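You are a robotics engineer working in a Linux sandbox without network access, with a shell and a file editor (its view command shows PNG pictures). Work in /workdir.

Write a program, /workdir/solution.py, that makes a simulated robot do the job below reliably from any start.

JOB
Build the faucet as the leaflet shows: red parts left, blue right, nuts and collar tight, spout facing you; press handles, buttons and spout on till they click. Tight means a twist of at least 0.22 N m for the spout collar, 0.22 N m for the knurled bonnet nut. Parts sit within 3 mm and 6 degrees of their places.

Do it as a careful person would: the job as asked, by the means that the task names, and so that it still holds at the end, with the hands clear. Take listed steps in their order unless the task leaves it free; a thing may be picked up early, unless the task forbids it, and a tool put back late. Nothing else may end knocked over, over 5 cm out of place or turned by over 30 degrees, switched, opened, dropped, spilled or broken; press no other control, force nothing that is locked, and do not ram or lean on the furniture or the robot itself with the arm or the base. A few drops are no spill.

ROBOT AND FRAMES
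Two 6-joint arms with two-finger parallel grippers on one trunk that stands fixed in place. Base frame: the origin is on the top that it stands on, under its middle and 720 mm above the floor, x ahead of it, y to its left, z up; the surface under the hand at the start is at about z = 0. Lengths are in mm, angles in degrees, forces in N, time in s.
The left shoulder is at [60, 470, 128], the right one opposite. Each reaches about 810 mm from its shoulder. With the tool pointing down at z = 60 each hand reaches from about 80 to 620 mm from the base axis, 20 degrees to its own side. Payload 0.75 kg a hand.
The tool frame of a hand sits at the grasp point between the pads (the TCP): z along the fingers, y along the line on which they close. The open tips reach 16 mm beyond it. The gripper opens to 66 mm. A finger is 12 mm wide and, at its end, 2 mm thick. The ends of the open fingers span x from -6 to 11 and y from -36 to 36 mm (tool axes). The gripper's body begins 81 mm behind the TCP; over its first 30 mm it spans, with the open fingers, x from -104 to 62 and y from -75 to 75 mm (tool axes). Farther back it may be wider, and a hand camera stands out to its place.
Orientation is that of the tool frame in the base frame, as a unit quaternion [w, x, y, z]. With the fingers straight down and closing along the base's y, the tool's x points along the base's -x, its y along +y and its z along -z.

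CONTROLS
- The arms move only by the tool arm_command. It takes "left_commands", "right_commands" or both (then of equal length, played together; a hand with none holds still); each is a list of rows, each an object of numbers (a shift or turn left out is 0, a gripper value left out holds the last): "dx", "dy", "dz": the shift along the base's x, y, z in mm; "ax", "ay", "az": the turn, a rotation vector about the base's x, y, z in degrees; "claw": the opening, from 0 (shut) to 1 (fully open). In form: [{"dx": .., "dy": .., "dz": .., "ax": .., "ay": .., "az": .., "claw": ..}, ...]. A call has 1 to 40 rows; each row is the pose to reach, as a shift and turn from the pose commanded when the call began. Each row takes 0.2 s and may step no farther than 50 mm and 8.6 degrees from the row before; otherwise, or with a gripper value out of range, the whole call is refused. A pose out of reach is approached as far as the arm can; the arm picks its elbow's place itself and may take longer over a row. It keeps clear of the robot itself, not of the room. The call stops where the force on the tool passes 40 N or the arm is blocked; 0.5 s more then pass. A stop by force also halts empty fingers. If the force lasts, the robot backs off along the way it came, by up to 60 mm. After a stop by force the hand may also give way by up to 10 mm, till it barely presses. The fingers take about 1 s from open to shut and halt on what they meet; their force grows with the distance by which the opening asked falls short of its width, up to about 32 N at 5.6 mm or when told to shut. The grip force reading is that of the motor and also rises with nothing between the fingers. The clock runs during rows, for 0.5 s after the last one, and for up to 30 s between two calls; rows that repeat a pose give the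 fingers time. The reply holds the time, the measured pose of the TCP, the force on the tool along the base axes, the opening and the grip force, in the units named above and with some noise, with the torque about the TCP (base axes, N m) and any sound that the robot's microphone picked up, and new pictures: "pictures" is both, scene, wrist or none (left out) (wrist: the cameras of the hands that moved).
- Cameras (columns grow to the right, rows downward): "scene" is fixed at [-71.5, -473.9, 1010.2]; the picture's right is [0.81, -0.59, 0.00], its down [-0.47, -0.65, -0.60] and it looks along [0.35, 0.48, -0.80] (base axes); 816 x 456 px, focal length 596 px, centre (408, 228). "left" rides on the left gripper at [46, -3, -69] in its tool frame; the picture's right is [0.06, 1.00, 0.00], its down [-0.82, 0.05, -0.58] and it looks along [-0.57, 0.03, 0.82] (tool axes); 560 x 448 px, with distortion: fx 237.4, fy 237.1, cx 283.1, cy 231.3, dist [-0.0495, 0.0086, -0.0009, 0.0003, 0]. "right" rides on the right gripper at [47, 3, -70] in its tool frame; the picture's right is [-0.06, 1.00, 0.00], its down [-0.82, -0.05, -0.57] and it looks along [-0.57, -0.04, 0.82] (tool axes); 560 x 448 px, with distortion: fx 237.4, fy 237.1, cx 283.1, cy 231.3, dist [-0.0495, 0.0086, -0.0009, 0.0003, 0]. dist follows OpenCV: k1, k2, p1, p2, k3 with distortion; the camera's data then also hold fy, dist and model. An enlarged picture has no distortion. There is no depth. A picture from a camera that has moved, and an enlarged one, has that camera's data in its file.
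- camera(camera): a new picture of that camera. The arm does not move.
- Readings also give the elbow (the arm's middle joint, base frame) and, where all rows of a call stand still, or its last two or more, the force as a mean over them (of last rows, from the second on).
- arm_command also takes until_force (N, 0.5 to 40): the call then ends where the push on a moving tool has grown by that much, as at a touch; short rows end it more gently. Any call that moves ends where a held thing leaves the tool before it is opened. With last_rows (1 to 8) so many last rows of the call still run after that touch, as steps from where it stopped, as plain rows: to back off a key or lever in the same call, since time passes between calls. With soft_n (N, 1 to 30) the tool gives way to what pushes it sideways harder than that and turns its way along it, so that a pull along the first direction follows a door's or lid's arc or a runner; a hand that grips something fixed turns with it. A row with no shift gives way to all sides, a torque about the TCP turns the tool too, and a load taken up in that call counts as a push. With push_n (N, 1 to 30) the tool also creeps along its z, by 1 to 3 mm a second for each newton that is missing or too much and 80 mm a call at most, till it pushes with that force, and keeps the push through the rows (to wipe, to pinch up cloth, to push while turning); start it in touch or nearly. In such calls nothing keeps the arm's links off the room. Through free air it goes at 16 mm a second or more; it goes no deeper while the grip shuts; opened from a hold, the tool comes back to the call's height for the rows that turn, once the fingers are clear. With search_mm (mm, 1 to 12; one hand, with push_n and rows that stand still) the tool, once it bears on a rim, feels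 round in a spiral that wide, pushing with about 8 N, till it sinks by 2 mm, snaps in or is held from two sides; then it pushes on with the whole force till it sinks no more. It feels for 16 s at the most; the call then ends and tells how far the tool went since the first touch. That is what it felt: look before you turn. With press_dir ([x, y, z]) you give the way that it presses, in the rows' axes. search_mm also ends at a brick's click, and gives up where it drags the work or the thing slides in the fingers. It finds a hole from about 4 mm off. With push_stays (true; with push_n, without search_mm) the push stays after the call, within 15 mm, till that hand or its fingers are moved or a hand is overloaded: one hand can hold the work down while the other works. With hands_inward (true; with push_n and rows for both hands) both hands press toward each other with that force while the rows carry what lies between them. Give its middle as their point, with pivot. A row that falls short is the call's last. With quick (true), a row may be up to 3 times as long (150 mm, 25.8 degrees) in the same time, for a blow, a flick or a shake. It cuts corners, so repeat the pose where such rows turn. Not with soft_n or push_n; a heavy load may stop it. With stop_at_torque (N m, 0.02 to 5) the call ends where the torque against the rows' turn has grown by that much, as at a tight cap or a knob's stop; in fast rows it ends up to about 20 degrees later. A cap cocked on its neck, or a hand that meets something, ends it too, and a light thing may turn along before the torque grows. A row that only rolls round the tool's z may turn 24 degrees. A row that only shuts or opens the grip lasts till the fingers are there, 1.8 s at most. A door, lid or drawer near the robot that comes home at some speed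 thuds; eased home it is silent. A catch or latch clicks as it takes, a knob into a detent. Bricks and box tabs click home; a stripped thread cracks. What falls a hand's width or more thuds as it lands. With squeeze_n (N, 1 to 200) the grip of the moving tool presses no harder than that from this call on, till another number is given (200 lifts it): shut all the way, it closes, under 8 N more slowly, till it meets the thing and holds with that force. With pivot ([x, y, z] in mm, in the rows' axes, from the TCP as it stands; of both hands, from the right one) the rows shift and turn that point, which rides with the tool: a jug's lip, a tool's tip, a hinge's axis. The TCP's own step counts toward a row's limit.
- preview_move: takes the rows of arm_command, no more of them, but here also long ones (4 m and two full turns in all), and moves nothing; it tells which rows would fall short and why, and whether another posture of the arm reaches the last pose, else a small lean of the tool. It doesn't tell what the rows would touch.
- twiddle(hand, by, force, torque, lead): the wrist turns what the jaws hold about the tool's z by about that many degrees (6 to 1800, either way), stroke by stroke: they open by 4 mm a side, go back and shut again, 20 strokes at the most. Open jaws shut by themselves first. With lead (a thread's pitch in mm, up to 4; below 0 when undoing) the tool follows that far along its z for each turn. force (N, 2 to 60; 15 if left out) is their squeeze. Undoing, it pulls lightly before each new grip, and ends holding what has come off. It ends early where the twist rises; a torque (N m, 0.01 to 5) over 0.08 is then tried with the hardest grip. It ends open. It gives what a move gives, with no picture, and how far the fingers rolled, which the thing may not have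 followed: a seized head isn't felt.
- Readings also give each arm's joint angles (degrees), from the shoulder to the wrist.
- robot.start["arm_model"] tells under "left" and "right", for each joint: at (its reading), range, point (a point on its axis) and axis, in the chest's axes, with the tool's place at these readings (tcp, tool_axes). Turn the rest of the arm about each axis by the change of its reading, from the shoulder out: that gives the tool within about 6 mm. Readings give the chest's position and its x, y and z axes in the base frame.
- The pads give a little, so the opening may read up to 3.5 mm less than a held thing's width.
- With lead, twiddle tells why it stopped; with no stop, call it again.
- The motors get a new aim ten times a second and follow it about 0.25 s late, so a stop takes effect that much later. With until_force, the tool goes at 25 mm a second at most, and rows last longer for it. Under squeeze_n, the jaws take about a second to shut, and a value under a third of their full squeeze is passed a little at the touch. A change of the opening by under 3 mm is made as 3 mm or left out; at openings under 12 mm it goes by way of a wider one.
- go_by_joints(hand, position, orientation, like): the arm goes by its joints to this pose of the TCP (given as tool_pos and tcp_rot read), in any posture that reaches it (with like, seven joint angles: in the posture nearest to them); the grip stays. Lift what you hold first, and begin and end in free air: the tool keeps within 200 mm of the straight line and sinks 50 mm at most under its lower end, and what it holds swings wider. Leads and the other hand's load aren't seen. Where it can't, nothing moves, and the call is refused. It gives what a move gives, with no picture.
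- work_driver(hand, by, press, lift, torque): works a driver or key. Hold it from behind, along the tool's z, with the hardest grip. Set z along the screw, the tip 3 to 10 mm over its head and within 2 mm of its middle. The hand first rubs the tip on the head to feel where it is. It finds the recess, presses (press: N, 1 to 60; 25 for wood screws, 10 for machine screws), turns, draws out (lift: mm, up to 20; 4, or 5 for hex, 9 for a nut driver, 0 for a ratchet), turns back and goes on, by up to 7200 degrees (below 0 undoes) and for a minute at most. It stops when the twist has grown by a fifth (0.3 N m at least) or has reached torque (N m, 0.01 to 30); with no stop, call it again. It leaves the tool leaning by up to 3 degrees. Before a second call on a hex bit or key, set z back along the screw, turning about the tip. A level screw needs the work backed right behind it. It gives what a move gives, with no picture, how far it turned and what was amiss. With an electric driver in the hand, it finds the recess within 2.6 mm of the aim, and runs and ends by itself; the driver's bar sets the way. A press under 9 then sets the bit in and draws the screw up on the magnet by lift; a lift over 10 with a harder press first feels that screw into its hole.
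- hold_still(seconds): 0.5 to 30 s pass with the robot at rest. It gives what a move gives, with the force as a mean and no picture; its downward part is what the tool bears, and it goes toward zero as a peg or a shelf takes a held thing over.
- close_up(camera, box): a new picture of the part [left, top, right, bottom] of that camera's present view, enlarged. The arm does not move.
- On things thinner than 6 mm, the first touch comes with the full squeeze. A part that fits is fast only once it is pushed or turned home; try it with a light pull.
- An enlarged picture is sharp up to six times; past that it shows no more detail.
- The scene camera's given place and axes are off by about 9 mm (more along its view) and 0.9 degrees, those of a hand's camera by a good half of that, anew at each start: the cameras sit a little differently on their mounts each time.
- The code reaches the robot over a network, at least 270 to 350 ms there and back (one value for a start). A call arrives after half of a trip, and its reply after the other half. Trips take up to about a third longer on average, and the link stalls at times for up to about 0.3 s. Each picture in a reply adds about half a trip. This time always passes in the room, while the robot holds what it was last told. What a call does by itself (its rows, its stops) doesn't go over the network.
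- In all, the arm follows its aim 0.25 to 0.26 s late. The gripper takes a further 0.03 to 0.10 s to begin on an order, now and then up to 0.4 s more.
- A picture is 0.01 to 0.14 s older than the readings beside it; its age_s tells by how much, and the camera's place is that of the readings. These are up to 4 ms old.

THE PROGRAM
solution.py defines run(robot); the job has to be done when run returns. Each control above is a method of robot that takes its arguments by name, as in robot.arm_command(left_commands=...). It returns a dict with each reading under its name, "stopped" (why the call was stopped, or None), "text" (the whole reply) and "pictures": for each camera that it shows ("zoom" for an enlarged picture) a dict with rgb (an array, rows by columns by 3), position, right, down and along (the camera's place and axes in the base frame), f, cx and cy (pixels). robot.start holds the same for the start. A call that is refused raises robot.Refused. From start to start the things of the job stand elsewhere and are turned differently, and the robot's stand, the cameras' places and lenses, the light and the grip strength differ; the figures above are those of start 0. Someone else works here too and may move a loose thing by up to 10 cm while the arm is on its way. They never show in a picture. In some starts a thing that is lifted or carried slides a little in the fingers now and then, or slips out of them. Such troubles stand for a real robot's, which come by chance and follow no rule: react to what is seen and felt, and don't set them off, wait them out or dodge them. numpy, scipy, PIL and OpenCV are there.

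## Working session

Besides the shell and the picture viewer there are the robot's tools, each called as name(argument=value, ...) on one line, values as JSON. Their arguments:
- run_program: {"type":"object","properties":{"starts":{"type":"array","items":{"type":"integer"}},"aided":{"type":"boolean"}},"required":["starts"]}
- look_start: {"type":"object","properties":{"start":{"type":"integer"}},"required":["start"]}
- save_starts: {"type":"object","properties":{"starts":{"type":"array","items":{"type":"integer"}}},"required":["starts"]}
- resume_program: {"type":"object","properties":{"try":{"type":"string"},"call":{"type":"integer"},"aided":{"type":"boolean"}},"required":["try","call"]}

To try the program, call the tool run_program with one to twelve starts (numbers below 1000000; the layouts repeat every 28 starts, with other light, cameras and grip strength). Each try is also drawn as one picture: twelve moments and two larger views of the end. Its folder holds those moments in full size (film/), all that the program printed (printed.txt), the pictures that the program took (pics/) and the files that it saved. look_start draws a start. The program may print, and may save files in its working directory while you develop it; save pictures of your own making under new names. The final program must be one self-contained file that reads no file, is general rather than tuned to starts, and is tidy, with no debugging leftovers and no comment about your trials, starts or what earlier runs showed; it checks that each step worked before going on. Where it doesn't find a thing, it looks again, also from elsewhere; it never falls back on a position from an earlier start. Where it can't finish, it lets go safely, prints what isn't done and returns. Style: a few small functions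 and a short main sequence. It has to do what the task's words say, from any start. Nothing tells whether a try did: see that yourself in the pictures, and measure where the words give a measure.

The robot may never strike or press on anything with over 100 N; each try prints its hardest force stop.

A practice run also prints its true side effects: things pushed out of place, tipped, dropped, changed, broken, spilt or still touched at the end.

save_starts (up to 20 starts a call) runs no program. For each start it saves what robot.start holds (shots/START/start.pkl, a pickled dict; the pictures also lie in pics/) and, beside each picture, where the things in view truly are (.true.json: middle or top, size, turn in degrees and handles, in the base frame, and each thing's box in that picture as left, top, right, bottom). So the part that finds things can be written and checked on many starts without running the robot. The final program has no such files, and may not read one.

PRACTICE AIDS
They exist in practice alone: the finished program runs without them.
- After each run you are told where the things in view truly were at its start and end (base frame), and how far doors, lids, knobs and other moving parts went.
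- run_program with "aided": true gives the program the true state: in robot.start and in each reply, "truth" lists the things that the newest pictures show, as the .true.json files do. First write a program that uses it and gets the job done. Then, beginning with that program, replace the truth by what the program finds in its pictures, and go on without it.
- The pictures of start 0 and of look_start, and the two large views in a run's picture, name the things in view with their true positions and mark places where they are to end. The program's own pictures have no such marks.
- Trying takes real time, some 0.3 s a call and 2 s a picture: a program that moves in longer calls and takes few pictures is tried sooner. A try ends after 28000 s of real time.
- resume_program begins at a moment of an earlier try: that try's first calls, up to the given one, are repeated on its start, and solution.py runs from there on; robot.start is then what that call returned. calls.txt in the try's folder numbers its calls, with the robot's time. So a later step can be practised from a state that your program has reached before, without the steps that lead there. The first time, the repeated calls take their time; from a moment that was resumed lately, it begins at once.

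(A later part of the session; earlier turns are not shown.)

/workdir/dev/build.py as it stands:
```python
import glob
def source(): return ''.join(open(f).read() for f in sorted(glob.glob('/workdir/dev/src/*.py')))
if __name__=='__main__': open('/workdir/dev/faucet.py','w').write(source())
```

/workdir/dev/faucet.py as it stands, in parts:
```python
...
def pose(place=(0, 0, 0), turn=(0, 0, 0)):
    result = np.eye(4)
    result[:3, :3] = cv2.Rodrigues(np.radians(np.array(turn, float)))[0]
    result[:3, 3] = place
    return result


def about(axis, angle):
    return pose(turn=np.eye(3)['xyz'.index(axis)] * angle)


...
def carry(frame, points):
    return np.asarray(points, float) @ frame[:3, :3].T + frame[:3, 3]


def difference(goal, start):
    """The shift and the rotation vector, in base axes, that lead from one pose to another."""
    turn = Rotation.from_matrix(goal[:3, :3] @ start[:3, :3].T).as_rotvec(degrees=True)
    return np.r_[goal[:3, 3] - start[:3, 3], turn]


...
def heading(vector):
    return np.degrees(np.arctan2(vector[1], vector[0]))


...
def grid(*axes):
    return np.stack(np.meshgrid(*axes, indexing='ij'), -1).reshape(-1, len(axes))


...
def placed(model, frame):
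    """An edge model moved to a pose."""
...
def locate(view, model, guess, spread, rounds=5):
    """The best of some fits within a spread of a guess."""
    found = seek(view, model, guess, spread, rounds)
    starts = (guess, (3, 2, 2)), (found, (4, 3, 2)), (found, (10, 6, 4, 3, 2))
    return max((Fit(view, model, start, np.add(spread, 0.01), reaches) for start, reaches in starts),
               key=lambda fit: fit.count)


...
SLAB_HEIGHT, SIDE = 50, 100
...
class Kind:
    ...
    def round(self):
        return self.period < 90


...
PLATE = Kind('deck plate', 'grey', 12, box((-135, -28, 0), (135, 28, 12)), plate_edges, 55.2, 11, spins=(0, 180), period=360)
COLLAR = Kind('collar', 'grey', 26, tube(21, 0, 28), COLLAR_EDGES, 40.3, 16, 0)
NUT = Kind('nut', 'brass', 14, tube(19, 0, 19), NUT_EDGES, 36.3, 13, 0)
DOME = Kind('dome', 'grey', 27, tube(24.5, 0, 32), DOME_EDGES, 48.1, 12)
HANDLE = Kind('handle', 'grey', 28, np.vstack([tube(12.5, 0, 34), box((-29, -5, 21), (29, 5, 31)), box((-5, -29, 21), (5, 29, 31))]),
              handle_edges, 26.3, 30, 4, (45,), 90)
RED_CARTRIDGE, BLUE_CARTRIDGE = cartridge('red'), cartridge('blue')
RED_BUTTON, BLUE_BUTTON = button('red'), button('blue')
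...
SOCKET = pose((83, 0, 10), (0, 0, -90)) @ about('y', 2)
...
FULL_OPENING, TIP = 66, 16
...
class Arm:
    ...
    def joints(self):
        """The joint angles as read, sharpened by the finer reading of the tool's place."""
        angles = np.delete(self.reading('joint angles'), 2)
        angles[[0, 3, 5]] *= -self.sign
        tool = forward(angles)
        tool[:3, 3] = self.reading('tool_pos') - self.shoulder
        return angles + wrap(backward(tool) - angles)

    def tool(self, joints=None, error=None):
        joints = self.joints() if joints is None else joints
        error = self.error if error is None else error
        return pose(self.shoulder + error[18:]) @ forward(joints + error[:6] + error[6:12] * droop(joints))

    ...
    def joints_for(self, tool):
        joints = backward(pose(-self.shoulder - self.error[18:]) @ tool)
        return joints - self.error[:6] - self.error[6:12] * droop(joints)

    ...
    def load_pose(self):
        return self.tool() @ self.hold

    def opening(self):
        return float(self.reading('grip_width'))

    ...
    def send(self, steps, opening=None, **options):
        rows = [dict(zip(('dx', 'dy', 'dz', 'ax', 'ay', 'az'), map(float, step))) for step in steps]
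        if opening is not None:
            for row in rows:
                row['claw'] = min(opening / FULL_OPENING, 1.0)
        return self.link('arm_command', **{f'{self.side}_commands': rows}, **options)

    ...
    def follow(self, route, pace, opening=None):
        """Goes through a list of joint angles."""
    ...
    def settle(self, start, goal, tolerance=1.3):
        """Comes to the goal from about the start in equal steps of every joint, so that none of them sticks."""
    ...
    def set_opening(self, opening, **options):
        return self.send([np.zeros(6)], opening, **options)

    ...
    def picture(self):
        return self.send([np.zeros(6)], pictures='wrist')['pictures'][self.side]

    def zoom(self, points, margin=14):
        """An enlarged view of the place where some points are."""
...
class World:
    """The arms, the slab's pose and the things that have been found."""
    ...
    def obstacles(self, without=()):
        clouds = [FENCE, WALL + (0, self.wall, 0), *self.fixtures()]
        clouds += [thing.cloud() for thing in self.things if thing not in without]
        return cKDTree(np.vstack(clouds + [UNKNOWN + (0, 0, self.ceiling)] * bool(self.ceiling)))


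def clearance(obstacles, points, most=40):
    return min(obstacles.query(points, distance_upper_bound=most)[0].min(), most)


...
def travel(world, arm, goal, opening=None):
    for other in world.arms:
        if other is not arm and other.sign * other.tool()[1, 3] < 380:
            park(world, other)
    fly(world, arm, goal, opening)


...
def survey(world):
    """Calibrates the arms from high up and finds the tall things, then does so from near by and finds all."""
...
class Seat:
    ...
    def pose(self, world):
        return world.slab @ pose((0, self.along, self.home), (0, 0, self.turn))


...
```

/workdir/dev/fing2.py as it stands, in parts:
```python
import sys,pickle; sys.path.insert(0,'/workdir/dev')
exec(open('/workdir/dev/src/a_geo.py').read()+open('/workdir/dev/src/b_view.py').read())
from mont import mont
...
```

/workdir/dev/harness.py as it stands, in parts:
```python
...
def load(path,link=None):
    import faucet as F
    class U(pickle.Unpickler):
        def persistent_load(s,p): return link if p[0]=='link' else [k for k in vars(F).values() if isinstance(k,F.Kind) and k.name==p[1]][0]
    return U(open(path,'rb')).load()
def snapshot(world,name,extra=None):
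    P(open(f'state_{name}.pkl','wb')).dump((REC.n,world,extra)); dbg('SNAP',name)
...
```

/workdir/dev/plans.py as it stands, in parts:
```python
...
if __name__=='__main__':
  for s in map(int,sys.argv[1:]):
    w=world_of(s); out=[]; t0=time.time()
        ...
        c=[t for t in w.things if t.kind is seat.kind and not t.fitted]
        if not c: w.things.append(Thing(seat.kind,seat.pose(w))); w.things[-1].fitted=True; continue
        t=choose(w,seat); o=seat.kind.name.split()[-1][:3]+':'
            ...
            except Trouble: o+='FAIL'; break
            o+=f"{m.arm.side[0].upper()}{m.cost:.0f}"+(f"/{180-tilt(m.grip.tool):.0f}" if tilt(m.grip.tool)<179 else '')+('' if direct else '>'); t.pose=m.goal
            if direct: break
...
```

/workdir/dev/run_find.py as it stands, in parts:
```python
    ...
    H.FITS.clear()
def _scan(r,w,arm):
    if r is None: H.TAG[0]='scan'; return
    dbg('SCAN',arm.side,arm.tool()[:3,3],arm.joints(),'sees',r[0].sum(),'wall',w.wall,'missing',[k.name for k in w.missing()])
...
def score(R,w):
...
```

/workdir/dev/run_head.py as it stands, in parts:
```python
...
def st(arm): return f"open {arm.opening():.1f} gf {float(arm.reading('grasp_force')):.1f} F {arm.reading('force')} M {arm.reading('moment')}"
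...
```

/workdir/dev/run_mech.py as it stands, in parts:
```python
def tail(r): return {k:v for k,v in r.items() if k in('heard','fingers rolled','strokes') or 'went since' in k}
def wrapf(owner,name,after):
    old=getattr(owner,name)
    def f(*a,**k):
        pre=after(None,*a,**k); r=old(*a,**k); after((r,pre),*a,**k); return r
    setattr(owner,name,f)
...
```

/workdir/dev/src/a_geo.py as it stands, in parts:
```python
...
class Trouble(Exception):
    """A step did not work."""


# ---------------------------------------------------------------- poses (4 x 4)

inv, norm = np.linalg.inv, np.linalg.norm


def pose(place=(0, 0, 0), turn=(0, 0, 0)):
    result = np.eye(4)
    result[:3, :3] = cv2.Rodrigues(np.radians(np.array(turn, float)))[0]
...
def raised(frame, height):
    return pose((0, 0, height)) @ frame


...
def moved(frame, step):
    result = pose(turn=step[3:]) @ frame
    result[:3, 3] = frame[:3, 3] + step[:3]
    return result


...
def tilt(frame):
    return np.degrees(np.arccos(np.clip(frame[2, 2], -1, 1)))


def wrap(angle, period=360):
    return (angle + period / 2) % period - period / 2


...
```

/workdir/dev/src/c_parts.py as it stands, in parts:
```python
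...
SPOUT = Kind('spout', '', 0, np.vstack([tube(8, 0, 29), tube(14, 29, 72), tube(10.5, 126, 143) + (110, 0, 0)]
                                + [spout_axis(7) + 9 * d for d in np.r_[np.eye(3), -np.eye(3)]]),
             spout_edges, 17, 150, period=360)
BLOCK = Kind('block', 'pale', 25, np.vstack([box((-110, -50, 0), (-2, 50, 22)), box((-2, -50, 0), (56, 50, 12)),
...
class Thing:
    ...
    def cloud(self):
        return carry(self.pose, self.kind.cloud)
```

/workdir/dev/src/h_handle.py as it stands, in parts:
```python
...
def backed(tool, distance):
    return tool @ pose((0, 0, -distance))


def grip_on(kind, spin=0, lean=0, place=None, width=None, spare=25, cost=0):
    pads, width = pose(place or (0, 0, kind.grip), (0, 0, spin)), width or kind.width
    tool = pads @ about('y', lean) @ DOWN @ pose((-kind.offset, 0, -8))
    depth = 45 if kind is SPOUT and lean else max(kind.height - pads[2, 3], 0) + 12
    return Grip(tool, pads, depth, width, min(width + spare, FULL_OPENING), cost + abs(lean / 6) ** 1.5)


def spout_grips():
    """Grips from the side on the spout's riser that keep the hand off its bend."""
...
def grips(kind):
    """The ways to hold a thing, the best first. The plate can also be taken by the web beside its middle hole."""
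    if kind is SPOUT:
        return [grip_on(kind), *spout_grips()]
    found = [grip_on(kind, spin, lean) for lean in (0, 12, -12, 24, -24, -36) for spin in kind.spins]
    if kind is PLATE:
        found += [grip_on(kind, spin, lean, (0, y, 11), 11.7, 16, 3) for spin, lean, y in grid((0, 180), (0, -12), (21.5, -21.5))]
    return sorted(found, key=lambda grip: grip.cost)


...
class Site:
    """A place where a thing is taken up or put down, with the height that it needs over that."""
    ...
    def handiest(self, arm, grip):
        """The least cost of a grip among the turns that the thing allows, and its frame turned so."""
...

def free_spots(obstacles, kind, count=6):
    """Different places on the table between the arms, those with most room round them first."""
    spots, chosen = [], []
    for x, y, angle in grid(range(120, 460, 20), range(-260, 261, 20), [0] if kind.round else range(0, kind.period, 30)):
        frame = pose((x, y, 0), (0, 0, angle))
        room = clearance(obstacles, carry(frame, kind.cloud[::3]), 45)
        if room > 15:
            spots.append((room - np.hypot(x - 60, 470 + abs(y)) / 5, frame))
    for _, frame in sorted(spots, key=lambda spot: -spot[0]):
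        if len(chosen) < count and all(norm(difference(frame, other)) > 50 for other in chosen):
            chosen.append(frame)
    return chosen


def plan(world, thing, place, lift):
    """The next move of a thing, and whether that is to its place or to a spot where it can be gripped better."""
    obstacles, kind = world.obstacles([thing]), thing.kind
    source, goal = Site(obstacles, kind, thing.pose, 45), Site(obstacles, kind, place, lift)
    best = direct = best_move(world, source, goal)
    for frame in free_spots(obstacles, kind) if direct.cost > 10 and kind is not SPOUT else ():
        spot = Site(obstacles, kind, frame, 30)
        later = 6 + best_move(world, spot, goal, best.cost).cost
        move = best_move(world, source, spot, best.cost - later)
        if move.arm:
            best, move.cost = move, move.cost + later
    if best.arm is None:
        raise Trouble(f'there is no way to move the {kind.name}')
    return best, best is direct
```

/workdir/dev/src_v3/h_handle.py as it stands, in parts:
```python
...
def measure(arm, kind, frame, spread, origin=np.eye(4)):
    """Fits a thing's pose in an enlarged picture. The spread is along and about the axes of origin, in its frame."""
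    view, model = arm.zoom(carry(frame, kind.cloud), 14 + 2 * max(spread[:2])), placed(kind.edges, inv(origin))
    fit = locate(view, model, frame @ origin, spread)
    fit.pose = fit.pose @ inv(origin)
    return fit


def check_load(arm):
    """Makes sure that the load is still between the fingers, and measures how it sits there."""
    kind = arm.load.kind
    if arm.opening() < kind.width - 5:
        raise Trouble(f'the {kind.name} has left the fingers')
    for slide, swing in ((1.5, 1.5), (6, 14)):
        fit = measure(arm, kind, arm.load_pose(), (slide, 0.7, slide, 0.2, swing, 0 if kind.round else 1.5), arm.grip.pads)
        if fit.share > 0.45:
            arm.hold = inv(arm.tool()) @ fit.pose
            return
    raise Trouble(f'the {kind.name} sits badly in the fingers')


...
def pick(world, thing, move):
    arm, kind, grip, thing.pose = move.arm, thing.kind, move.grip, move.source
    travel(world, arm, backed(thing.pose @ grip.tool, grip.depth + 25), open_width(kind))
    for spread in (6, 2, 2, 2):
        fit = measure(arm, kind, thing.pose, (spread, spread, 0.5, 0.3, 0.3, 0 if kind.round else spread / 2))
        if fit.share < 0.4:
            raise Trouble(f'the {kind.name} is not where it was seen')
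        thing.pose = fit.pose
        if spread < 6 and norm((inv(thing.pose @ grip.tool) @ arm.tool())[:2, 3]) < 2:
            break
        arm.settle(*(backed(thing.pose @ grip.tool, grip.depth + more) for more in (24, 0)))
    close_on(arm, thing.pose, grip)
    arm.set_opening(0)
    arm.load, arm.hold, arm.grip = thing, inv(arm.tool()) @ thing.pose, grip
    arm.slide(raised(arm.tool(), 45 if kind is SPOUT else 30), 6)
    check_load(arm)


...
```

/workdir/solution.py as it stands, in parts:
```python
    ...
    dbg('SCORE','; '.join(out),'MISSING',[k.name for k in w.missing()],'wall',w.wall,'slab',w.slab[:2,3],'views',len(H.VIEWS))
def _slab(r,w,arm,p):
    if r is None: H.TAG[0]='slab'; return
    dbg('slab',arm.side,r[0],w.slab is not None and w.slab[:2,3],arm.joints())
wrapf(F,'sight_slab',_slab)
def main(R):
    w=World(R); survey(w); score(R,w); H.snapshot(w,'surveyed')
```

```bash
cd /workdir; python3 - <<'E'
def sub(f,a,b,n=1):
    p='dev/src/'+f; s=open(p).read(); assert a in s,(f,a); open(p,'w').write(s.replace(a,b,n))
sub('h_handle.py','''    if kind is SPOUT:
        return [grip_on(kind), *spout_grips()]
    found = [grip_on(kind, spin, lean) for lean in (0, 12, -12, 24, -24, -36) for spin in kind.spins]
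''','''    leans = (0,) if kind is SPOUT else (0, 12, -12, 24, -24, 34, -34)
    found = [grip_on(kind, spin, lean) for lean in leans for spin in kind.spins]
    if kind is SPOUT:
        found += spout_grips()
''')
sub('c_parts.py',"spout_edges, 17, 150, period=360)","spout_edges, 17, 150, spins=(0, 180), period=360)")
p='dev/src/h_handle.py'; s=open(p).read()
a=s.index('def free_spots'); b=s.index('def plan')
s=s[:a]+'''def free_spots(obstacles, thing):
    """Roomy places on the table between the arms and near a thing. The spout can only be turned where it stands."""
    kind, spots, chosen = thing.kind, [], []
    if kind is SPOUT:
        return [thing.pose @ about('z', angle) for angle in range(-120, 0, 30)]
    for x, y, angle in grid(range(120, 480, 20), range(-400, 401, 20), [0] if kind.round else range(0, kind.period, 15)):
        frame = pose((x, y, 0), (0, 0, angle))
        room = clearance(obstacles, carry(frame, kind.cloud[::4]), 45)
        if room > 12:
            spots.append((frame, room - np.hypot(x - 60, 470 + abs(y)) / 5, room - norm(frame[:3, 3] - thing.pose[:3, 3]) / 5))
    for merit, count in ((1, 5), (2, 7)):
        for frame, *_ in sorted(spots, key=lambda spot: -spot[merit]):
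            if len(chosen) < count and all(norm(difference(frame, other)) > 50 for other in chosen):
                chosen.append(frame)
    return chosen


'''+s[b:]
s=s.replace("for frame in free_spots(obstacles, kind) if direct.cost > 10 and kind is not SPOUT else ():","for frame in free_spots(obstacles, thing) if direct.cost > 9 else ():")
open(p,'w').write(s)
s=open('dev/plans.py').read()
s=s.replace("for s in map(int,sys.argv[1:]):","for s in map(int,sys.argv[2:]):").replace("        if not c:","        if sys.argv[1]!='all' and seat.kind.name.split()[-1][:3] not in sys.argv[1]:\n            for t in c[:1]: t.pose=seat.pose(w); t.fitted=True\n            continue\n        if not c:")
s=s.replace("+('' if direct else '>')","+('w' if m.grip.width!=t.kind.width else '')+('' if direct else f'>({m.goal[0,3]:.0f},{m.goal[1,3]:.0f},{heading(m.goal[:,0]):.0f})')")
open('dev/plans.py','w').write(s)
E
dev/py dev/plans.py pla,spo $(seq 0 13) > /tmp/p1 2>&1 & cd /workdir; sleep 3; dev/py dev/plans.py pla,spo $(seq 14 27) > /tmp/p2 2>&1; wait; cat /tmp/p1 /tmp/p2
```

```text
0 y60 pla:L8 spo:R6/40 0s
1 y-140 pla:L19/12>(120,-120,-105)R8 spo:R1 5s
2 y10 pla:L8 spo:R11>(378,-228,159)R5/30 0s
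3 y-240 pla:R20w>(220,0,30)R8 spo:R1 6s
4 y-240 pla:R14 spo:R1 7s
5 y110 pla:L8 spo:L12/64 0s
6 y60 pla:L8 spo:R13>(403,-216,152)R5/40 1s
7 y60 pla:L8 spo:R13>(405,-211,150)R5/40 1s
8 y-40 pla:L10 spo:R11>(358,-309,152)R5/30 6s
9 y60 pla:L19w>(120,120,105)L7 spo:R13>(399,-219,155)R6/40 5s
10 y-40 pla:L10 spo:R12>(406,-308,151)R5/30 6s
11 y-190 pla:R11 spo:R1 5s
12 y-140 pla:L16>(140,-60,90)R8 spo:R1 5s
13 y-240 pla:R9 spo:R1 0s
14 y-40 pla:L10 spo:R12>(449,-326,160)R5/30 6s
15 y-40 pla:L12 spo:R11>(396,-317,146)R5/30 6s
16 y-90 pla:L19>(140,140,90)R11/12 spo:R2 11s
17 y-190 pla:L16>(240,60,0)R8 spo:R1 6s
18 y-240 pla:R9 spo:R1 6s
19 y-40 pla:L12 spo:R11>(391,-330,149)R5/30 6s
20 y110 pla:L19w>(260,360,15)L8 spo:L9/52 7s
21 y-40 pla:L9 spo:R12>(405,-311,150)R5/30 6s
22 y-140 pla:R13/12 spo:R1 5s
23 y60 pla:L9 spo:R12>(358,-210,151)R5/40 0s
24 y-90 pla:L19/24 spo:R2 5s
25 y-190 pla:L19w>(240,60,15)R8 spo:R1 7s
26 y-40 pla:L10 spo:R11>(408,-359,146)R5/30 5s
27 y-240 pla:L17>(240,80,-30)R12/12 spo:R1 11s
```

```bash
cd /workdir; sed -i 's/for angle in range(-120, 0, 30)\]/for angle in (60, -60, 90, -90, 120, -120)]/' dev/src/h_handle.py; git -C /workdir status >/dev/null 2>&1; mv dev/src/h_handle.py dev/src/h_plan.py; rm dev/src/i_build.py
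cat > dev/src/i_handle.py <<'E'


# ---------------------------------------------------------------- picking and placing

def leeway(thing, shift, turn):
    """A spread along and about a thing's own axes for sliding and turning on a level top."""
    up = abs(thing.pose[2, :3]).round()
    return np.r_[np.where(up, 0.5, shift), np.where(up, turn, 0.3) * (1, 1, not thing.kind.round)]


def measure(arm, kind, frame, spread, origin=np.eye(4)):
    """Fits a thing's pose in an enlarged picture. The spread is along and about the axes of origin, in its frame."""
    view, model = arm.zoom(carry(frame, kind.cloud), 14 + 2 * max(spread[:3])), placed(kind.edges, inv(origin))
    fit = locate(view, model, frame @ origin, spread)
    fit.pose = fit.pose @ inv(origin)
    return fit


def approach(world, arm, thing, grip):
    """Brings the open fingers round a thing, looking at it on the way."""
    travel(world, arm, backed(thing.pose @ grip.tool, grip.depth + 25), grip.opening)
    for shift in (6, 2, 2, 2):
        fit = measure(arm, thing.kind, thing.pose, leeway(thing, shift, shift / 2))
        if fit.share < 0.35:
            raise Lost(thing, 'is not where it was seen')
        thing.pose = fit.pose
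        if shift < 6 and norm((inv(thing.pose @ grip.tool) @ arm.tool())[:2, 3]) < 2:
            break
        arm.settle(*(backed(thing.pose @ grip.tool, grip.depth + more) for more in (24, 0)))
    arm.slide(backed(thing.pose @ grip.tool, 5), 6)
    arm.slide(thing.pose @ grip.tool, 2)


def feel_load(arm):
    if abs(arm.opening() - arm.grip.width) > 4.5:
        raise Lost(arm.load, 'is not properly between the fingers')
    arm.load.pose = arm.load_pose()


def check_load(arm):
    """Makes sure that the load is still between the fingers, and measures how it sits there."""
    feel_load(arm)
    kind, fits = arm.load.kind, []
    for slide, swing in ((1.5, 1.5), (6, 14)):
        if all(fit.share < 0.5 for fit in fits):
            spread = slide, 0.7, slide, 0.2, swing, {15: 0, 90: 1.5, 360: 0.1}[kind.period]
            fits.append(measure(arm, kind, arm.load_pose(), spread, arm.grip.pads))
    best = fits[-1] if fits[-1].score > 1.3 * fits[0].score else fits[0]
    if best.share > 0.35:
        arm.hold = inv(arm.tool()) @ best.pose


def take(world, thing, move):
    arm, thing.pose = move.arm, move.source
    approach(world, arm, thing, move.grip)
    arm.set_opening(0)
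    arm.load, arm.hold, arm.grip = thing, inv(arm.tool()) @ thing.pose, move.grip
    feel_load(arm)


def hover(world, arm, place):
    """Lifts the load and brings it to just over a place."""
    arm.slide(raised(arm.tool(), 45 if arm.load.kind is SPOUT else 30), 6)
    check_load(arm)
    travel(world, arm, raised(place, 28) @ inv(arm.hold))
    check_load(arm)
    arm.settle(*(raised(place, height) @ inv(arm.hold) for height in (25, 4)))
    feel_load(arm)


def press(arm, force, rows=3, **options):
    return arm.send([np.zeros(6)] * rows, push_n=force, press_dir=[0, 0, -1], **options)


def withdraw(arm, grip):
    start = arm.tool()
    for distance in (8, grip.depth + 5, grip.depth + 25):
        arm.slide(backed(start, distance), 6)


def let_go(arm):
    arm.set_opening(arm.grip.opening)
    arm.load = None
    withdraw(arm, arm.grip)


def put_aside(world, arm, spot):
    """Sets the load down on the table, or turns the spout in its socket."""
    thing = arm.load
    if thing.kind is SPOUT:
        turn = wrap(heading(spot[:, 0]) - heading(thing.pose[:, 0]))
        arm.follow([arm.joints_for(thing.pose @ about('z', angle) @ inv(arm.hold)) for angle in np.linspace(0, turn, 9)], 5)
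        thing.pose = pose(thing.pose[:3, 3], (0, 0, heading(spot[:, 0]))) @ about('y', tilt(SOCKET))
    else:
        hover(world, arm, spot)
        press(arm, 2, 6)
        thing.pose = moved(spot, difference(arm.load_pose(), spot) * (1, 1, 0, 0, 0, 1))
    let_go(arm)


def fetch(world, thing, place, lift):
    """Gets a thing into a hand that can put it at a place, by way of other spots if need be."""
    for _ in range(5):
        move, direct = plan(world, thing, place, lift)
        take(world, thing, move)
        if direct:
            return move
        put_aside(world, move.arm, move.goal)
    raise Trouble(f'the {thing.kind.name} could not be brought within reach')
E
cat > dev/src/j_build.py <<'E'


# ---------------------------------------------------------------- fitting the parts

TIGHT = 0.35        # N m
RUN_DOWN = 5.5      # how far a ring sinks along its thread


@dataclass
class Seat:
    """Where a part goes. Heights are those of its foot over the slab."""
    kind: Kind
    along: float
    home: float
    entry: float            # where it first meets the work
    joint: str = 'loose'
    turn: float = 0

    def pose(self, world):
        return world.slab @ pose((0, self.along, self.home), (0, 0, self.turn))


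SEATS = [Seat(PLATE, 0, 0, 40, turn=90), Seat(COLLAR, 0, 12, 40, 'thread'),
         Seat(RED_CARTRIDGE, SIDE, 2, 27), Seat(BLUE_CARTRIDGE, -SIDE, 2, 27),
         *(Seat(NUT, along, 12.5, 68, 'thread') for along in (SIDE, -SIDE)),
         *(Seat(DOME, along, 12, 68) for along in (SIDE, -SIDE)),
         *(Seat(HANDLE, along, 46, 68, 'snap') for along in (SIDE, -SIDE)),
         Seat(RED_BUTTON, SIDE, 73, 80, 'snap'), Seat(BLUE_BUTTON, -SIDE, 73, 80, 'snap'),
         Seat(SPOUT, 0, 11, 40, 'snap', 180)]


def choose(world, seat):
    """The loose part for a seat; of a pair, the one on that side."""
    loose = [thing for thing in world.things if thing.kind is seat.kind and not thing.fitted]
    if not loose:
        raise Trouble(f'the {seat.kind.name} was not found')
    return max(loose, key=lambda thing: thing.pose[1, 3] * seat.along)


def lower(arm, place, level, margin):
    """Lets the load down to a level over its place, feeling for the way in wherever it meets something."""
    def height():
        return arm.load_pose()[2, 3] - place[2, 3] - level

    searches, clicks = 0, arm.link.clicks
    for _ in range(25):
        feel_load(arm)
        start = height()
        if start < 1 or arm.link.clicks > clicks:
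            return
        aim = max(start - 6, -1)
        arm.slide(raised(place, level + aim) @ inv(arm.hold), 2.5)
        if height() > max((start + aim) / 2, 1):
            start = height()
            press(arm, 5, 5)
            if height() > start - 1.5:
                if height() < margin:
                    return
                searches += 1
                if searches > 4:
                    break
                press(arm, 8, search_mm=4)
                place = pose(difference(arm.load_pose(), place)[:3] * (1, 1, 0)) @ place
    raise Trouble(f'the {arm.load.kind.name} does not go on')


def snap(arm, place):
    """Presses the load home till it clicks."""
    clicks = arm.link.clicks
    lower(arm, place, 3, 3)
    for force, options in ((12, {}), (20, {}), (28, {}), (28, {'search_mm': 3})):
        if arm.link.clicks == clicks:
            press(arm, force, 8, **options)
    if arm.link.clicks == clicks:
        raise Trouble(f'the {arm.load.kind.name} does not click')


def tighten(world, thing):
    """Runs a ring down its thread with the fingers till it is tight."""
    grip, site = grips(thing.kind)[0], Site(world.obstacles([thing]), thing.kind, thing.pose, 0)
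    arm = min(world.arms, key=lambda arm: site.handiest(arm, grip)[0])
    thing.pose = site.handiest(arm, grip)[1]
    approach(world, arm, thing, grip)
    turned = 0
    for _ in range(6):
        reply = arm.link('twiddle', hand=arm.side, by=400, force=15, torque=TIGHT, lead=1.5)
        turned += reply['fingers rolled']
        if 'twist' in str(reply['stopped']):
            break
        arm.follow([arm.joints_for(raised(thing.pose, -min(turned / 240, RUN_DOWN)) @ grip.tool)], 5, FULL_OPENING)
    withdraw(arm, grip)
    if 'twist' not in str(reply['stopped']):
        raise Trouble(f'the {thing.kind.name} does not get tight')
    return arm


def inspect(arm, thing):
    """Looks whether a part sits as it should."""
    fit = measure(arm, thing.kind, thing.pose, (2, 2, 3, 4, 4, 0 if thing.kind.round else 5))
    return fit


def fit_part(world, seat):
    thing = choose(world, seat)
    move = fetch(world, thing, seat.pose(world), seat.entry - seat.home + 28)
    arm, place = move.arm, move.goal
    hover(world, arm, raised(place, seat.entry - seat.home))
    if seat.joint == 'snap':
        snap(arm, place)
    else:
        lower(arm, place, RUN_DOWN if seat.joint == 'thread' else 0, 3)
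    press(arm, 1)
    let_go(arm)
    if seat.joint == 'thread':
        thing.pose = raised(place, RUN_DOWN)
        arm = tighten(world, thing)
    thing.pose = place
    inspect(arm, thing)
    thing.fitted = True
E
python3 - <<'E'
p='/workdir/dev/src/a_geo.py'; s=open(p).read()
s=s.replace('''    """A step did not work."""
''','''    """A step did not work."""


class Lost(Trouble):
    """A thing is not where it was thought to be."""

    def __init__(self, thing, what):
        super().__init__(f'the {thing.kind.name} {what}')
        self.thing = thing
''')
open(p,'w').write(s)
s=open('/workdir/dev/run_mech.py').read()
s+='''
def truth_of(kind,near):
    tr=H.REC._r.close_up(camera='scene',box=[0,0,816,456]).get('truth') or []; H.REC.n+=1
    c=[t for t in tr if stub.NAMES.get(t['name']) is kind]
    return min([(t['centre'],t['yaw'],t['tilt'],t['foot_top_z']) for t in c],key=lambda t:norm(np.array(t[0][:2])-near[:2]),default=None)
def _measure(r,arm,kind,frame,spread,*a):
    if r is None: return
    f=r[0]; dbg('    measure v',len(H.VIEWS)-1,kind.name,np.array(spread),'share %.2f'%f.share,f.count,'moved',difference(f.pose,frame))
def _inspect(r,arm,thing,*a):
    if r is None: return
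    if AIDED: dbg('  INSPECT',thing.kind.name,thing.pose[:3,3],'truth',truth_of(thing.kind,thing.pose[:3,3]))
def _link(r,s,control,**k):
    if r is not None and control=='twiddle':
        a=k['hand']; dbg('   twiddle',k['by'],tail(r[0]),r[0][a+'_tool_pos'],r[0][a+'_joint angles'][-1])
def _take(r,w,thing,move):
    if r is not None: dbg('  TOOK',thing.kind.name,st(move.arm),move.arm.joints().round())
def _lower(r,arm,place,*a):
    d=difference(arm.load_pose(),place); dbg('  LOWER','from' if r is None else 'to',d,arm.joints().round() if r is None else '')
AIDED=True
wrapf(F,'measure',_measure); wrapf(F,'inspect',_inspect); wrapf(F.Link,'__call__',_link); wrapf(F,'take',_take); wrapf(F,'lower',_lower)
'''
open('/workdir/dev/run_mech.py','w').write(s)
s=open('/workdir/dev/run_find.py').read()
s=s.replace("def _scan(r,w,arm):","def _scan(r,w,arm,*a):")
s+='''def _slab(r,w,arm,p):
    if r is None: H.TAG[0]='slab'; return
    dbg('slab',arm.side,r[0],w.slab is not None and w.slab[:2,3],arm.joints())
wrapf(F,'sight_slab',_slab)
'''
open('/workdir/dev/run_find.py','w').write(s)
E
cat > /tmp/body.py <<'E'
def main(R):
    w=World(R); survey(w); score(R,w); H.snapshot(w,'surveyed')
    for i,seat in enumerate(SEATS):
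        fit_part(w,seat); H.snapshot(w,str(i))
E
dev/mk; cat dev/build.py
```

```text
import glob
def source(): return ''.join(open(f).read() for f in sorted(glob.glob('/workdir/dev/src/*.py')))
if __name__=='__main__': open('/workdir/dev/faucet.py','w').write(source())
```

run_program(starts=[6,13], aided=true)

```text
start 6: the program ran to its end; ended at 736 s after 177 calls; force stops 0; side effects: none; picture: runs/029_start6/film.png
truly, at the start (base frame, mm): faucet deck plate middle [328.0, 343.0, 6.0], turned -1.0 degrees; red valve cartridge middle [152.0, -172.0, 33.0], turned -2.0 degrees; handle dome middle [450.0, 55.0, 16.0], turned 146.0 degrees; blue valve cartridge middle [286.0, -418.0, 33.0], turned 30.0 degrees; handle dome middle [161.0, 198.0, 16.0], turned -4.0 degrees; spout collar middle [558.0, 352.0, 14.0], turned 173.0 degrees; knurled bonnet nut middle [220.0, 464.0, 10.0], turned -15.0 degrees; cross handle middle [452.0, -66.0, 17.0], turned 103.0 degrees; red index button middle [480.0, -172.0, 9.0], turned 148.0 degrees; knurled bonnet nut middle [383.0, 451.0, 10.0], turned -64.0 degrees; cross handle middle [196.0, -357.0, 17.0], turned 5.0 degrees; gooseneck spout middle [405.0, -271.0, 120.0], turned 2.0 degrees; faucet parts block middle [317.0, -218.0, 20.0], turned -88.0 degrees
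truly, at the end (base frame, mm): faucet deck plate middle [284.0, 59.0, 56.0], turned -90.0 degrees; red valve cartridge middle [152.0, -172.0, 33.0], turned -2.0 degrees; handle dome middle [450.0, 55.0, 16.0], turned 146.0 degrees; blue valve cartridge middle [286.0, -418.0, 33.0], turned 30.0 degrees; handle dome middle [161.0, 198.0, 16.0], turned -4.0 degrees; spout collar middle [285.0, 60.0, 76.0], turned 177.0 degrees; knurled bonnet nut middle [220.0, 464.0, 10.0], turned -15.0 degrees; cross handle middle [452.0, -66.0, 17.0], turned 103.0 degrees; red index button middle [480.0, -172.0, 9.0], turned 148.0 degrees; knurled bonnet nut middle [383.0, 451.0, 10.0], turned -64.0 degrees; cross handle middle [196.0, -357.0, 17.0], turned 5.0 degrees; blue index button middle [159.0, -260.0, 9.0], turned -84.0 degrees; gooseneck spout middle [405.0, -271.0, 120.0], turned 2.0 degrees; faucet parts block middle [317.0, -218.0, 20.0], turned -88.0 degrees; leaflet middle [608.0, 72.0, 133.0], turned -92.0 degrees

start 13: the program ran to its end; ended at 315 s after 100 calls; force stops 0; side effects: none; picture: runs/029_start13/film.png
truly, at the start (base frame, mm): faucet deck plate middle [301.0, 42.0, 6.0], turned -1.0 degrees; red valve cartridge middle [188.0, -331.0, 33.0], turned -93.0 degrees; handle dome middle [275.0, 121.0, 16.0], turned -178.0 degrees; blue valve cartridge middle [232.0, -438.0, 33.0], turned -12.0 degrees; handle dome middle [125.0, -138.0, 16.0], turned 85.0 degrees; spout collar middle [480.0, 169.0, 14.0], turned -150.0 degrees; knurled bonnet nut middle [209.0, 272.0, 10.0], turned 72.0 degrees; red index button middle [242.0, -707.0, 9.0], turned -152.0 degrees; knurled bonnet nut middle [391.0, 201.0, 10.0],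 turned -79.0 degrees; cross handle middle [324.0, -663.0, 17.0], turned -36.0 degrees; blue index button middle [210.0, -578.0, 9.0], turned -149.0 degrees; gooseneck spout middle [405.0, -566.0, 120.0], turned 0.0 degrees; leaflet middle [558.0, -297.0, 133.0], turned -91.0 degrees; faucet parts block middle [320.0, -510.0, 20.0], turned -90.0 degrees
truly, at the end (base frame, mm): faucet deck plate middle [302.0, 36.0, 6.0], turned 0.0 degrees; red valve cartridge middle [188.0, -331.0, 33.0], turned -93.0 degrees; handle dome middle [275.0, 121.0, 16.0], turned -178.0 degrees; blue valve cartridge middle [232.0, -438.0, 33.0], turned -12.0 degrees; handle dome middle [125.0, -138.0, 16.0], turned 85.0 degrees; spout collar middle [480.0, 169.0, 14.0], turned -150.0 degrees; knurled bonnet nut middle [209.0, 272.0, 10.0], turned 72.0 degrees; cross handle middle [99.0, -621.0, 17.0], turned -180.0 degrees; red index button middle [242.0, -707.0, 9.0], turned -152.0 degrees; knurled bonnet nut middle [391.0, 201.0, 10.0], turned -79.0 degrees; cross handle middle [324.0, -663.0, 17.0], turned -36.0 degrees; blue index button middle [210.0, -578.0, 9.0], turned -149.0 degrees; gooseneck spout middle [405.0, -566.0, 120.0], turned 0.0 degrees; leaflet middle [558.0, -297.0, 133.0], turned -91.0 degrees
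```

```bash
cd /workdir; for s in 6 13; do sed -n '/SCORE/,$p' runs/029_start$s/dbg.txt | grep -v '^    [a-z ~^]' | cut -c1-260; echo; done
```

```text
[78 260s] SCORE leaflet 10,z-0,a1; block 10,z0,a1; spout 8,z-0,a1; red cartridge 9,z0; blue button 9,z0; blue cartridge 11,z0; dome 9,z0; handle 9,z0,a-0; deck plate 5,z0,a-180; dome 6,z0; collar 6,z0; nut 6,z0; red button 10,z0; handle 10,z0,a1; nut 5,z0 MISS
[78 260s] SNAP surveyed
[78 260s] PLAN deck plate [333.28 344.5    0.  ] left True cost 7.4 lean 0 [292.72  60.77  50.  ] 0.2s
[80 265s]     measure v 41 deck plate [6.  6.  0.5 0.3 0.3 3. ] share 0.79 95 moved [ 0.08 -0.51  0.18 -0.3   0.47 -0.13]
[83 270s]    settle 3 [ 0.17  0.25  1.48 -0.19 -0.02 -0.04]
[84 270s]     measure v 42 deck plate [2.  2.  0.5 0.3 0.3 1. ] share 0.72 85 moved [ 0.08 -0.    0.05 -0.34 -0.01  0.03]
[85 272s]       slide [-0.17 -0.15 -9.43] miss [-0.18 -0.    0.13 -0.01 -0.05 -0.21] F [ 1.8 -1.1  4.5] {}
[86 274s]       slide [ 0.14 -0.05 -5.13] miss [-2.05 -0.17 -0.52  0.28  0.59  0.1 ] F [-0.5  1.1  4.3] {}
[87 276s]   TOOK deck plate open 55.4 gf 28.6 F [ 1.4 -1.5  7.6] M [ 0.44  0.22 -0.02] [-25.   5. 128.  -1.  49. -21.]
[88 278s]       slide [ 0.  0. 30.] miss [ 1.89 -1.43  1.55 -0.01 -0.2  -0.03] F [-1.2  0.1 -8.1] {}
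[89 278s]     measure v 43 deck plate [1.5 0.7 1.5 0.2 1.5 0.1] share 0.72 82 moved [-0.35 -0.29  0.06  0.39 -0.14  0.11]
[89 278s]    load deck plate change [ 0.35 -0.29 -0.05 -0.4  -0.14 -0.11] vs nominal [-2.17  0.07 -1.38 -0.34 -0.81 -0.  ] open 55.4 gf 28.3 F [-1.2  0.1 -8.1] M [-0.14 -0.21  0.03]
[91 283s]     measure v 44 deck plate [1.5 0.7 1.5 0.2 1.5 0.1] share 0.58 66 moved [ 0.04 -0.33 -0.49 -0.24 -0.01  0.03]
[91 283s]    load deck plate change [-0.34  0.06  0.48 -0.01 -0.24 -0.02] vs nominal [-2.5   0.13 -0.9  -0.35 -1.06 -0.02] open 55.4 gf 28.8 F [-6.1 11.  -4.7] M [-0.19 -0.17  0.  ]
[94 288s]    settle 3 [-0.12  0.23 -0.51  0.07  0.3  -0.01]
[94 288s]   LOWER from [-0.22  0.25 43.49  0.07  0.3  -0.01] [-61.  25.  77.   1.  80.  31.]
[95 290s]       slide [ 0.12 -0.23 -6.  ] miss [-0.32  1.02 -1.2   0.08  0.08  0.05] F [ 1.1 -2.8  3.8] {}
[96 291s]       slide [ 0.32 -1.02 -6.  ] miss [ 0.5  -0.36  0.9   0.08  0.08  0.04] F [ 1.1 -2.   3. ] {}
[97 293s]       slide [-0.5   0.36 -6.  ] miss [-0.5  -0.88  1.11 -0.1  -0.02  0.04] F [ 0.6 -1.1  3.4] {}
[98 294s]       slide [ 0.5   0.88 -6.  ] miss [-0.79  0.52 -1.39 -0.23 -0.2  -0.09] F [ 0.6 -2.   3.1] {}
[99 296s]       slide [ 0.79 -0.52 -6.  ] miss [-0.29  0.03 -1.33  0.25 -0.03 -0.12] F [-0.8  2.6 -0.2] {}
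[100 297s]       slide [ 0.29 -0.03 -5.99] miss [-0.18 -0.86  1.39  0.34  0.02 -0.13] F [ 1.1 -0.6  2.6] {}
[101 298s]       slide [ 0.18  0.86 -5.99] miss [-0.56 -0.47 -0.38 -0.06 -0.1  -0.1 ] F [ 0.9 -2.4  3.2] {}
[101 298s]   LOWER to [-0.52 -0.49  0.59 -0.06 -0.1  -0.1 ] 
[102 300s]    press 1 {} 1s went [ 0.    0.1  -0.3   0.04  0.13 -0.07] open 55.4 gf 28.9 F [ 0.1 -0.7  5.3] M [ 0.2   0.17 -0.04] {}
[104 303s]       slide [ 0.06 -0.13  8.  ] miss [ 1.14 -0.86  1.52 -0.3  -0.28 -0.03] F [ 0.2 -0.2 -6.6] {}
[105 304s]       slide [-1.07  0.71  8.48] miss [ 0.84 -0.01 -0.08 -0.21 -0.23 -0.03] F [ 0.3 -0.6 -6.8] {}
[106 306s]       slide [-0.7  -0.3  20.08] miss [ 0.28 -1.    0.11 -0.09  0.17 -0.05] F [ 0.7  0.2 -5.6] {}
[107 306s]     measure v 45 deck plate [2 2 3 4 4 5] share 0.61 73 moved [-0.67  0.63  0.55  0.03 -0.01 -0.17]
[108 306s]   INSPECT deck plate [292.72  60.77  50.  ] truth ([284.0, 60.0, 56.0], -90.0, 0, [50.0, 62.0])
[108 306s] SNAP 0
[108 306s] PLAN collar [563.41 354.28   0.  ] left True cost 2.4 lean 0 [292.72  60.77  62.  ] 0.2s
[111 317s]     measure v 46 collar [6.  6.  0.5 0.3 0.3 0. ] share 0.60 98 moved [ 0.49  0.42  1.5  -0.34 -0.15  0.  ]
[120 332s]    settle 9 [ 2.09  0.02  0.47  0.09 -0.02 -0.02]
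[121 332s]     measure v 47 collar [2.  2.  0.5 0.3 0.3 0. ] share 0.60 97 moved [-0.2   0.21 -1.17 -0.27  0.25 -0.  ]
[124 338s]    settle 3 [ 0.2   0.08  1.06 -0.16  0.04  0.05]
[125 338s]     measure v 48 collar [2.  2.  0.5 0.3 0.3 0. ] share 0.58 93 moved [ 0.28 -0.14 -0.04  0.07 -0.42  0.  ]
[126 340s]       slide [ -0.16  -0.46 -20.1 ] miss [-0.64  2.69 -0.6   0.25 -0.06  0.  ] F [ 3.4 -0.8  3.2] {}
[127 342s]       slide [ 0.66 -2.73 -4.4 ] miss [ 0.76 -0.15  1.21 -0.03  0.    0.  ] F [-11.5   2.5   0.6] {}
[128 344s]   TOOK collar open 40.6 gf 28.5 F [-13.9   3.3  -0.3] M [ 0.   -0.22 -0.02] [-13.  38.  71.  -0.  71.  94.]
[129 346s]       slide [ 0.  0. 30.] miss [ 0.07 -1.56 -1.81  0.01  0.11 -0.15] F [ 1.8 -0.4 -6.6] {}
[130 346s]     measure v 49 collar [1.5 0.7 1.5 0.2 1.5 0. ] share 0.51 67 moved [ 1.96 -0.48 -0.65 -0.27  0.28 -0.  ]
[130 346s]    load collar change [ 0.05  2.01  0.67  0.2  -0.33 -0.  ] vs nominal [ 0.76 -0.2   1.37  0.41 -0.12  0.17] open 40.6 gf 28.3 F [ 1.8 -0.4 -6.6] M [-0.02 -0.23 -0.04]
[133 356s]     measure v 50 collar [1.5 0.7 1.5 0.2 1.5 0. ] share 0.47 62 moved [ 0.01  0.03  0.21 -0.12  0.13  0.  ]
[134 356s]     measure v 51 collar [ 6.   0.7  6.   0.2 14.   0. ] share 0.47 62 moved [-0.01  0.01  0.09 -0.07  0.17  0.  ]
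[134 356s]    load collar change [ 0.04  0.01 -0.21  0.13 -0.12 -0.  ] vs nominal [ 0.8  -0.19  1.17  0.54 -0.24  0.17] open 40.6 gf 29.1 F [ 0.3 -0.7  3.4] M [0.18 0.17 0.03]
[137 362s]    settle 3 [-0.81 -0.62 -1.26  0.38  0.46  0.23]
[137 362s]   LOWER from [-1.02 -0.45 30.75  0.38  0.46  0.23] [-61.  24.  77.   1.  80.  30.]
[138 364s]       slide [ 0.81  0.62 -5.99] miss [-0.59 -0.43  2.36 -0.54 -0.17 -0.11] F [  7.5 -13.4  -0.2] {}
[139 365s]       slide [ 0.59  0.43 -6.01] miss [-0.28 -1.92  4.92 -0.75 -0.4  -0.34] F [-1.2  1.   8.6] {}
[140 367s]    press 5 {} 2s went [ 0.   -0.1  -0.19 -0.09 -0.05 -0.  ] open 40.2 gf 27.7 F [-0.4 -0.4  7.9] M [ 0.2   0.03 -0.01] {}
[141 370s]   STOP arm_command stopped in row 3 (left hand): it sank and bears again, or is held from two sides; the commanded pose is now the measured one
[141 370s]    press 8 {'search_mm': 4} 3s went [ 0.21 -0.19 -5.63  0.39  0.33 -0.08] open 40.1 gf 27.5 F [-0.8  3.5 -1.4] M [-0.24 -0.18 -0.02] {'the left tool went since the first touch': [0.4, 0.1, -5.4]}
[142 372s]       slide [ 0.06 -0.2  -6.01] miss [-0.07  0.2   6.1  -0.44 -0.33 -0.27] F [-2.3  4.4  6.2] {}
[143 373s]    press 5 {} 2s went [ 0.   0.  -0.2 -0.   0.   0.3] open 40.1 gf 28.3 F [-1.8  4.6  8.6] M [0.2  0.19 0.01] {}
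[144 382s]   STOP arm_command stopped in row 3 (left hand): it sank and bears again, or is held from two sides; the commanded pose is now the measured one
[144 382s]    press 8 {'search_mm': 4} 9s went [ -0.15   2.99 -16.21  -1.14  -0.42  -0.19] open 40.0 gf 27.4 F [-2.4  4.3 -2.9] M [-0.13 -0.17 -0.04] {'the left tool went since the first touch': [-0.1, 2.9, -16.3]}
[144 382s]   LOWER to [ 0.11  0.08  3.87 -1.59 -0.75 -0.16] 
[145 384s]    press 1 {} 2s went [0. 0. 0. 0. 0. 0.] open 40.0 gf 26.9 F [-0.8  2.8  1.1] M [ 0.01 -0.14  0.  ] {}
[147 386s]       slide [-0.17  0.19  8.  ] miss [ 1.58 -2.19 10.2  -1.35 -0.87 -0.02] F [-0.1  0.7 -5.3] {}
[148 388s]       slide [-2.02  2.7  10.79] miss [ 0.96 -1.02  1.93 -0.29 -0.29  0.01] F [ 0.5  2.1 -4.8] {}
[149 389s]       slide [-1.38  1.5  18.06] miss [-0.36 -0.83 -0.08  0.13  0.4   0.1 ] F [-1.1 -0.6 -5.9] {}
[151 391s]     measure v 52 collar [6.  6.  0.5 0.3 0.3 0. ] share 0.59 97 moved [-0.37  0.44  0.07 -0.03  0.04  0.  ]
[157 402s]    settle 6 [-0.28  0.49  2.1  -0.28 -0.09 -0.11]
[158 402s]     measure v 53 collar [2.  2.  0.5 0.3 0.3 0. ] share 0.52 85 moved [-0.13 -0.48 -0.43 -0.41  0.56  0.  ]
[159 404s]       slide [  0.42  -0.78 -21.53] miss [-0.25 -2.3  -1.48  0.37 -0.07 -0.1 ] F [ 1.2 -2.4  3.5] {}
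[160 406s]       slide [ 0.2   2.26 -3.51] miss [-0.57 -0.37  1.35 -0.1   0.33  0.07] F [  6.9 -14.   -0.2] {}
[161 463s]   STOP twiddle the arm has no room for the strokes
[161 463s]    twiddle 400 {'fingers rolled': 241.0, 'strokes': 8} [287.9, 62.5, 93.1] -173.4
[164 526s]   STOP twiddle the arm has no room for the strokes
[164 526s]    twiddle 400 {'fingers rolled': 153.0, 'strokes': 5} [286.7, 63.7, 79.5] -175.2
[167 595s]    twiddle 400 {'fingers rolled': 328.0, 'strokes': 8} [287.1, 63.8, 82.9] -124.4
[169 656s]   STOP twiddle the arm has no room for the strokes
[169 656s]    twiddle 400 {'fingers rolled': 356.0, 'strokes': 7} [286.8, 63.3, 88.3] -148.0
[171 699s]   STOP twiddle the grip shut on nothing
[171 699s]    twiddle 400 {'fingers rolled': 99.0, 'strokes': 2} [309.3, 51.6, 87.8] -149.3
[173 727s]   STOP twiddle the grip shut on nothing
[173 727s]    twiddle 400 {'fingers rolled': 77.0, 'strokes': 2} [316.4, 76.0, 83.6] -115.9
[175 733s]       slide [ 0.12 -0.25  8.  ] miss [ 0.19 -1.54 -0.19 -0.01  0.22  0.06] F [ 2.9 -4.2 -3.4] {}
[176 734s]       slide [ 0.12  0.87 21.18] miss [ 1.33  0.15 -2.12  0.5  -0.06  0.05] F [ 0.1 -0.5 -5.6] {}
[177 736s]       slide [-1.04 -0.79 22.11] miss [ 0.65 -0.82 -0.46 -0.16 -0.1   0.13] F [ 0.4 -0.5 -5.9] {}
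[177 736s] Traceback (most recent call last):
  File "solution.py", line 11, in run
  File "solution.py", line 85, in main
  File "/workdir/dev/faucet.py", line 1347, in fit_part
  File "/workdir/dev/faucet.py", line 1324, in tighten
faucet.Trouble: the collar does not get tight

[177 736s] real 391.42021560668945

[86 282s] SCORE leaflet 4,z-0,a-1; deck plate 5,z0,a179; dome 6,z0; nut 7,z0; nut 8,z0; block 3,z0,a-1; spout 2,z-0,a-1; red button 3,z0; red cartridge 4,z0; blue button 2,z0; blue cartridge 3,z0; handle 1,z0,a-1; handle 2,z0,a-24; collar 6,z-0; dome 5,z0 MISS
[86 282s] SNAP surveyed
[86 282s] PLAN deck plate [305.92  39.83   0.  ] right True cost 9.2 lean 0 [ 288.72 -241.5    50.  ] 6.0s
[88 296s]       slide [ 1.71  7.23 19.68] miss [ 3.31  0.47  3.29 -0.04 -0.11 -0.15] F [ 1.1  3.  -4.8] {}
[89 296s]     measure v 46 deck plate [6.  6.  0.5 0.3 0.3 3. ] share 0.65 72 moved [ 2.36  0.92  0.12 -0.5  -0.5   0.28]
[92 302s]    settle 3 [-0.9  -0.53  0.27 -0.39  0.02  0.06]
[93 302s]     measure v 47 deck plate [2.  2.  0.5 0.3 0.3 1. ] share 0.50 54 moved [-0.37 -0.16  0.69 -0.7   0.22 -0.01]
[94 304s]       slide [ 0.69  0.59 -7.57] miss [ 3.12  6.3   8.25  1.67 -0.84  0.08] F [-0.6 -1.1  2.2] {}
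[95 307s]       slide [ -3.1   -6.4  -13.25] miss [-0.73 -1.89 -2.55 -0.41  0.15  0.19] F [ 5.7 13.1  8. ] {}
[96 309s]   TOOK deck plate open 55.4 gf 32.8 F [3.5 8.9 7.6] M [ 0.02  0.26 -0.1 ] [  65.   52.   47.   -2.   83. -111.]
[97 311s]       slide [ 0.  0. 30.] miss [ 0.88 -1.77 -0.34 -0.28  0.12 -0.26] F [ 2.4  4.6 -4.9] {}
[98 311s]     measure v 48 deck plate [1.5 0.7 1.5 0.2 1.5 0.1] share 0.08 8 moved [ 0.97  2.27 -8.95  0.13 -0.31  0.04]
[99 311s]     measure v 49 deck plate [ 6.   0.7  6.   0.2 14.   0.1] share 0.10 11 moved [ -8.89   0.49 -16.34   0.25   6.36  -0.37]
[99 311s]    load deck plate change [0. 0. 0. 0. 0. 0.] vs nominal [ 1.06 -2.25 -2.62  0.38  0.22  0.28] open 56.4 gf 0.0 F [ 2.4  4.6 -4.9] M [ 0.22 -0.04 -0.03]
[100 315s]   STOP arm_command stopped in row 1 (right hand): the held thing left the tool; the commanded pose is now the measured one
[100 315s] Traceback (most recent call last):
  File "solution.py", line 11, in run
  File "solution.py", line 85, in main
  File "/workdir/dev/faucet.py", line 1338, in fit_part
  File "/workdir/dev/faucet.py", line 1187, in hover
  File "/workdir/dev/faucet.py", line 739, in travel
  File "/workdir/dev/faucet.py", line 725, in fly
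  File "/workdir/dev/faucet.py", line 622, in follow
faucet.Trouble: the right arm was stopped: stopped in row 1 (right hand): the held thing left the tool; the commanded pose is now the measured one

[100 315s] real 205.15006613731384
```

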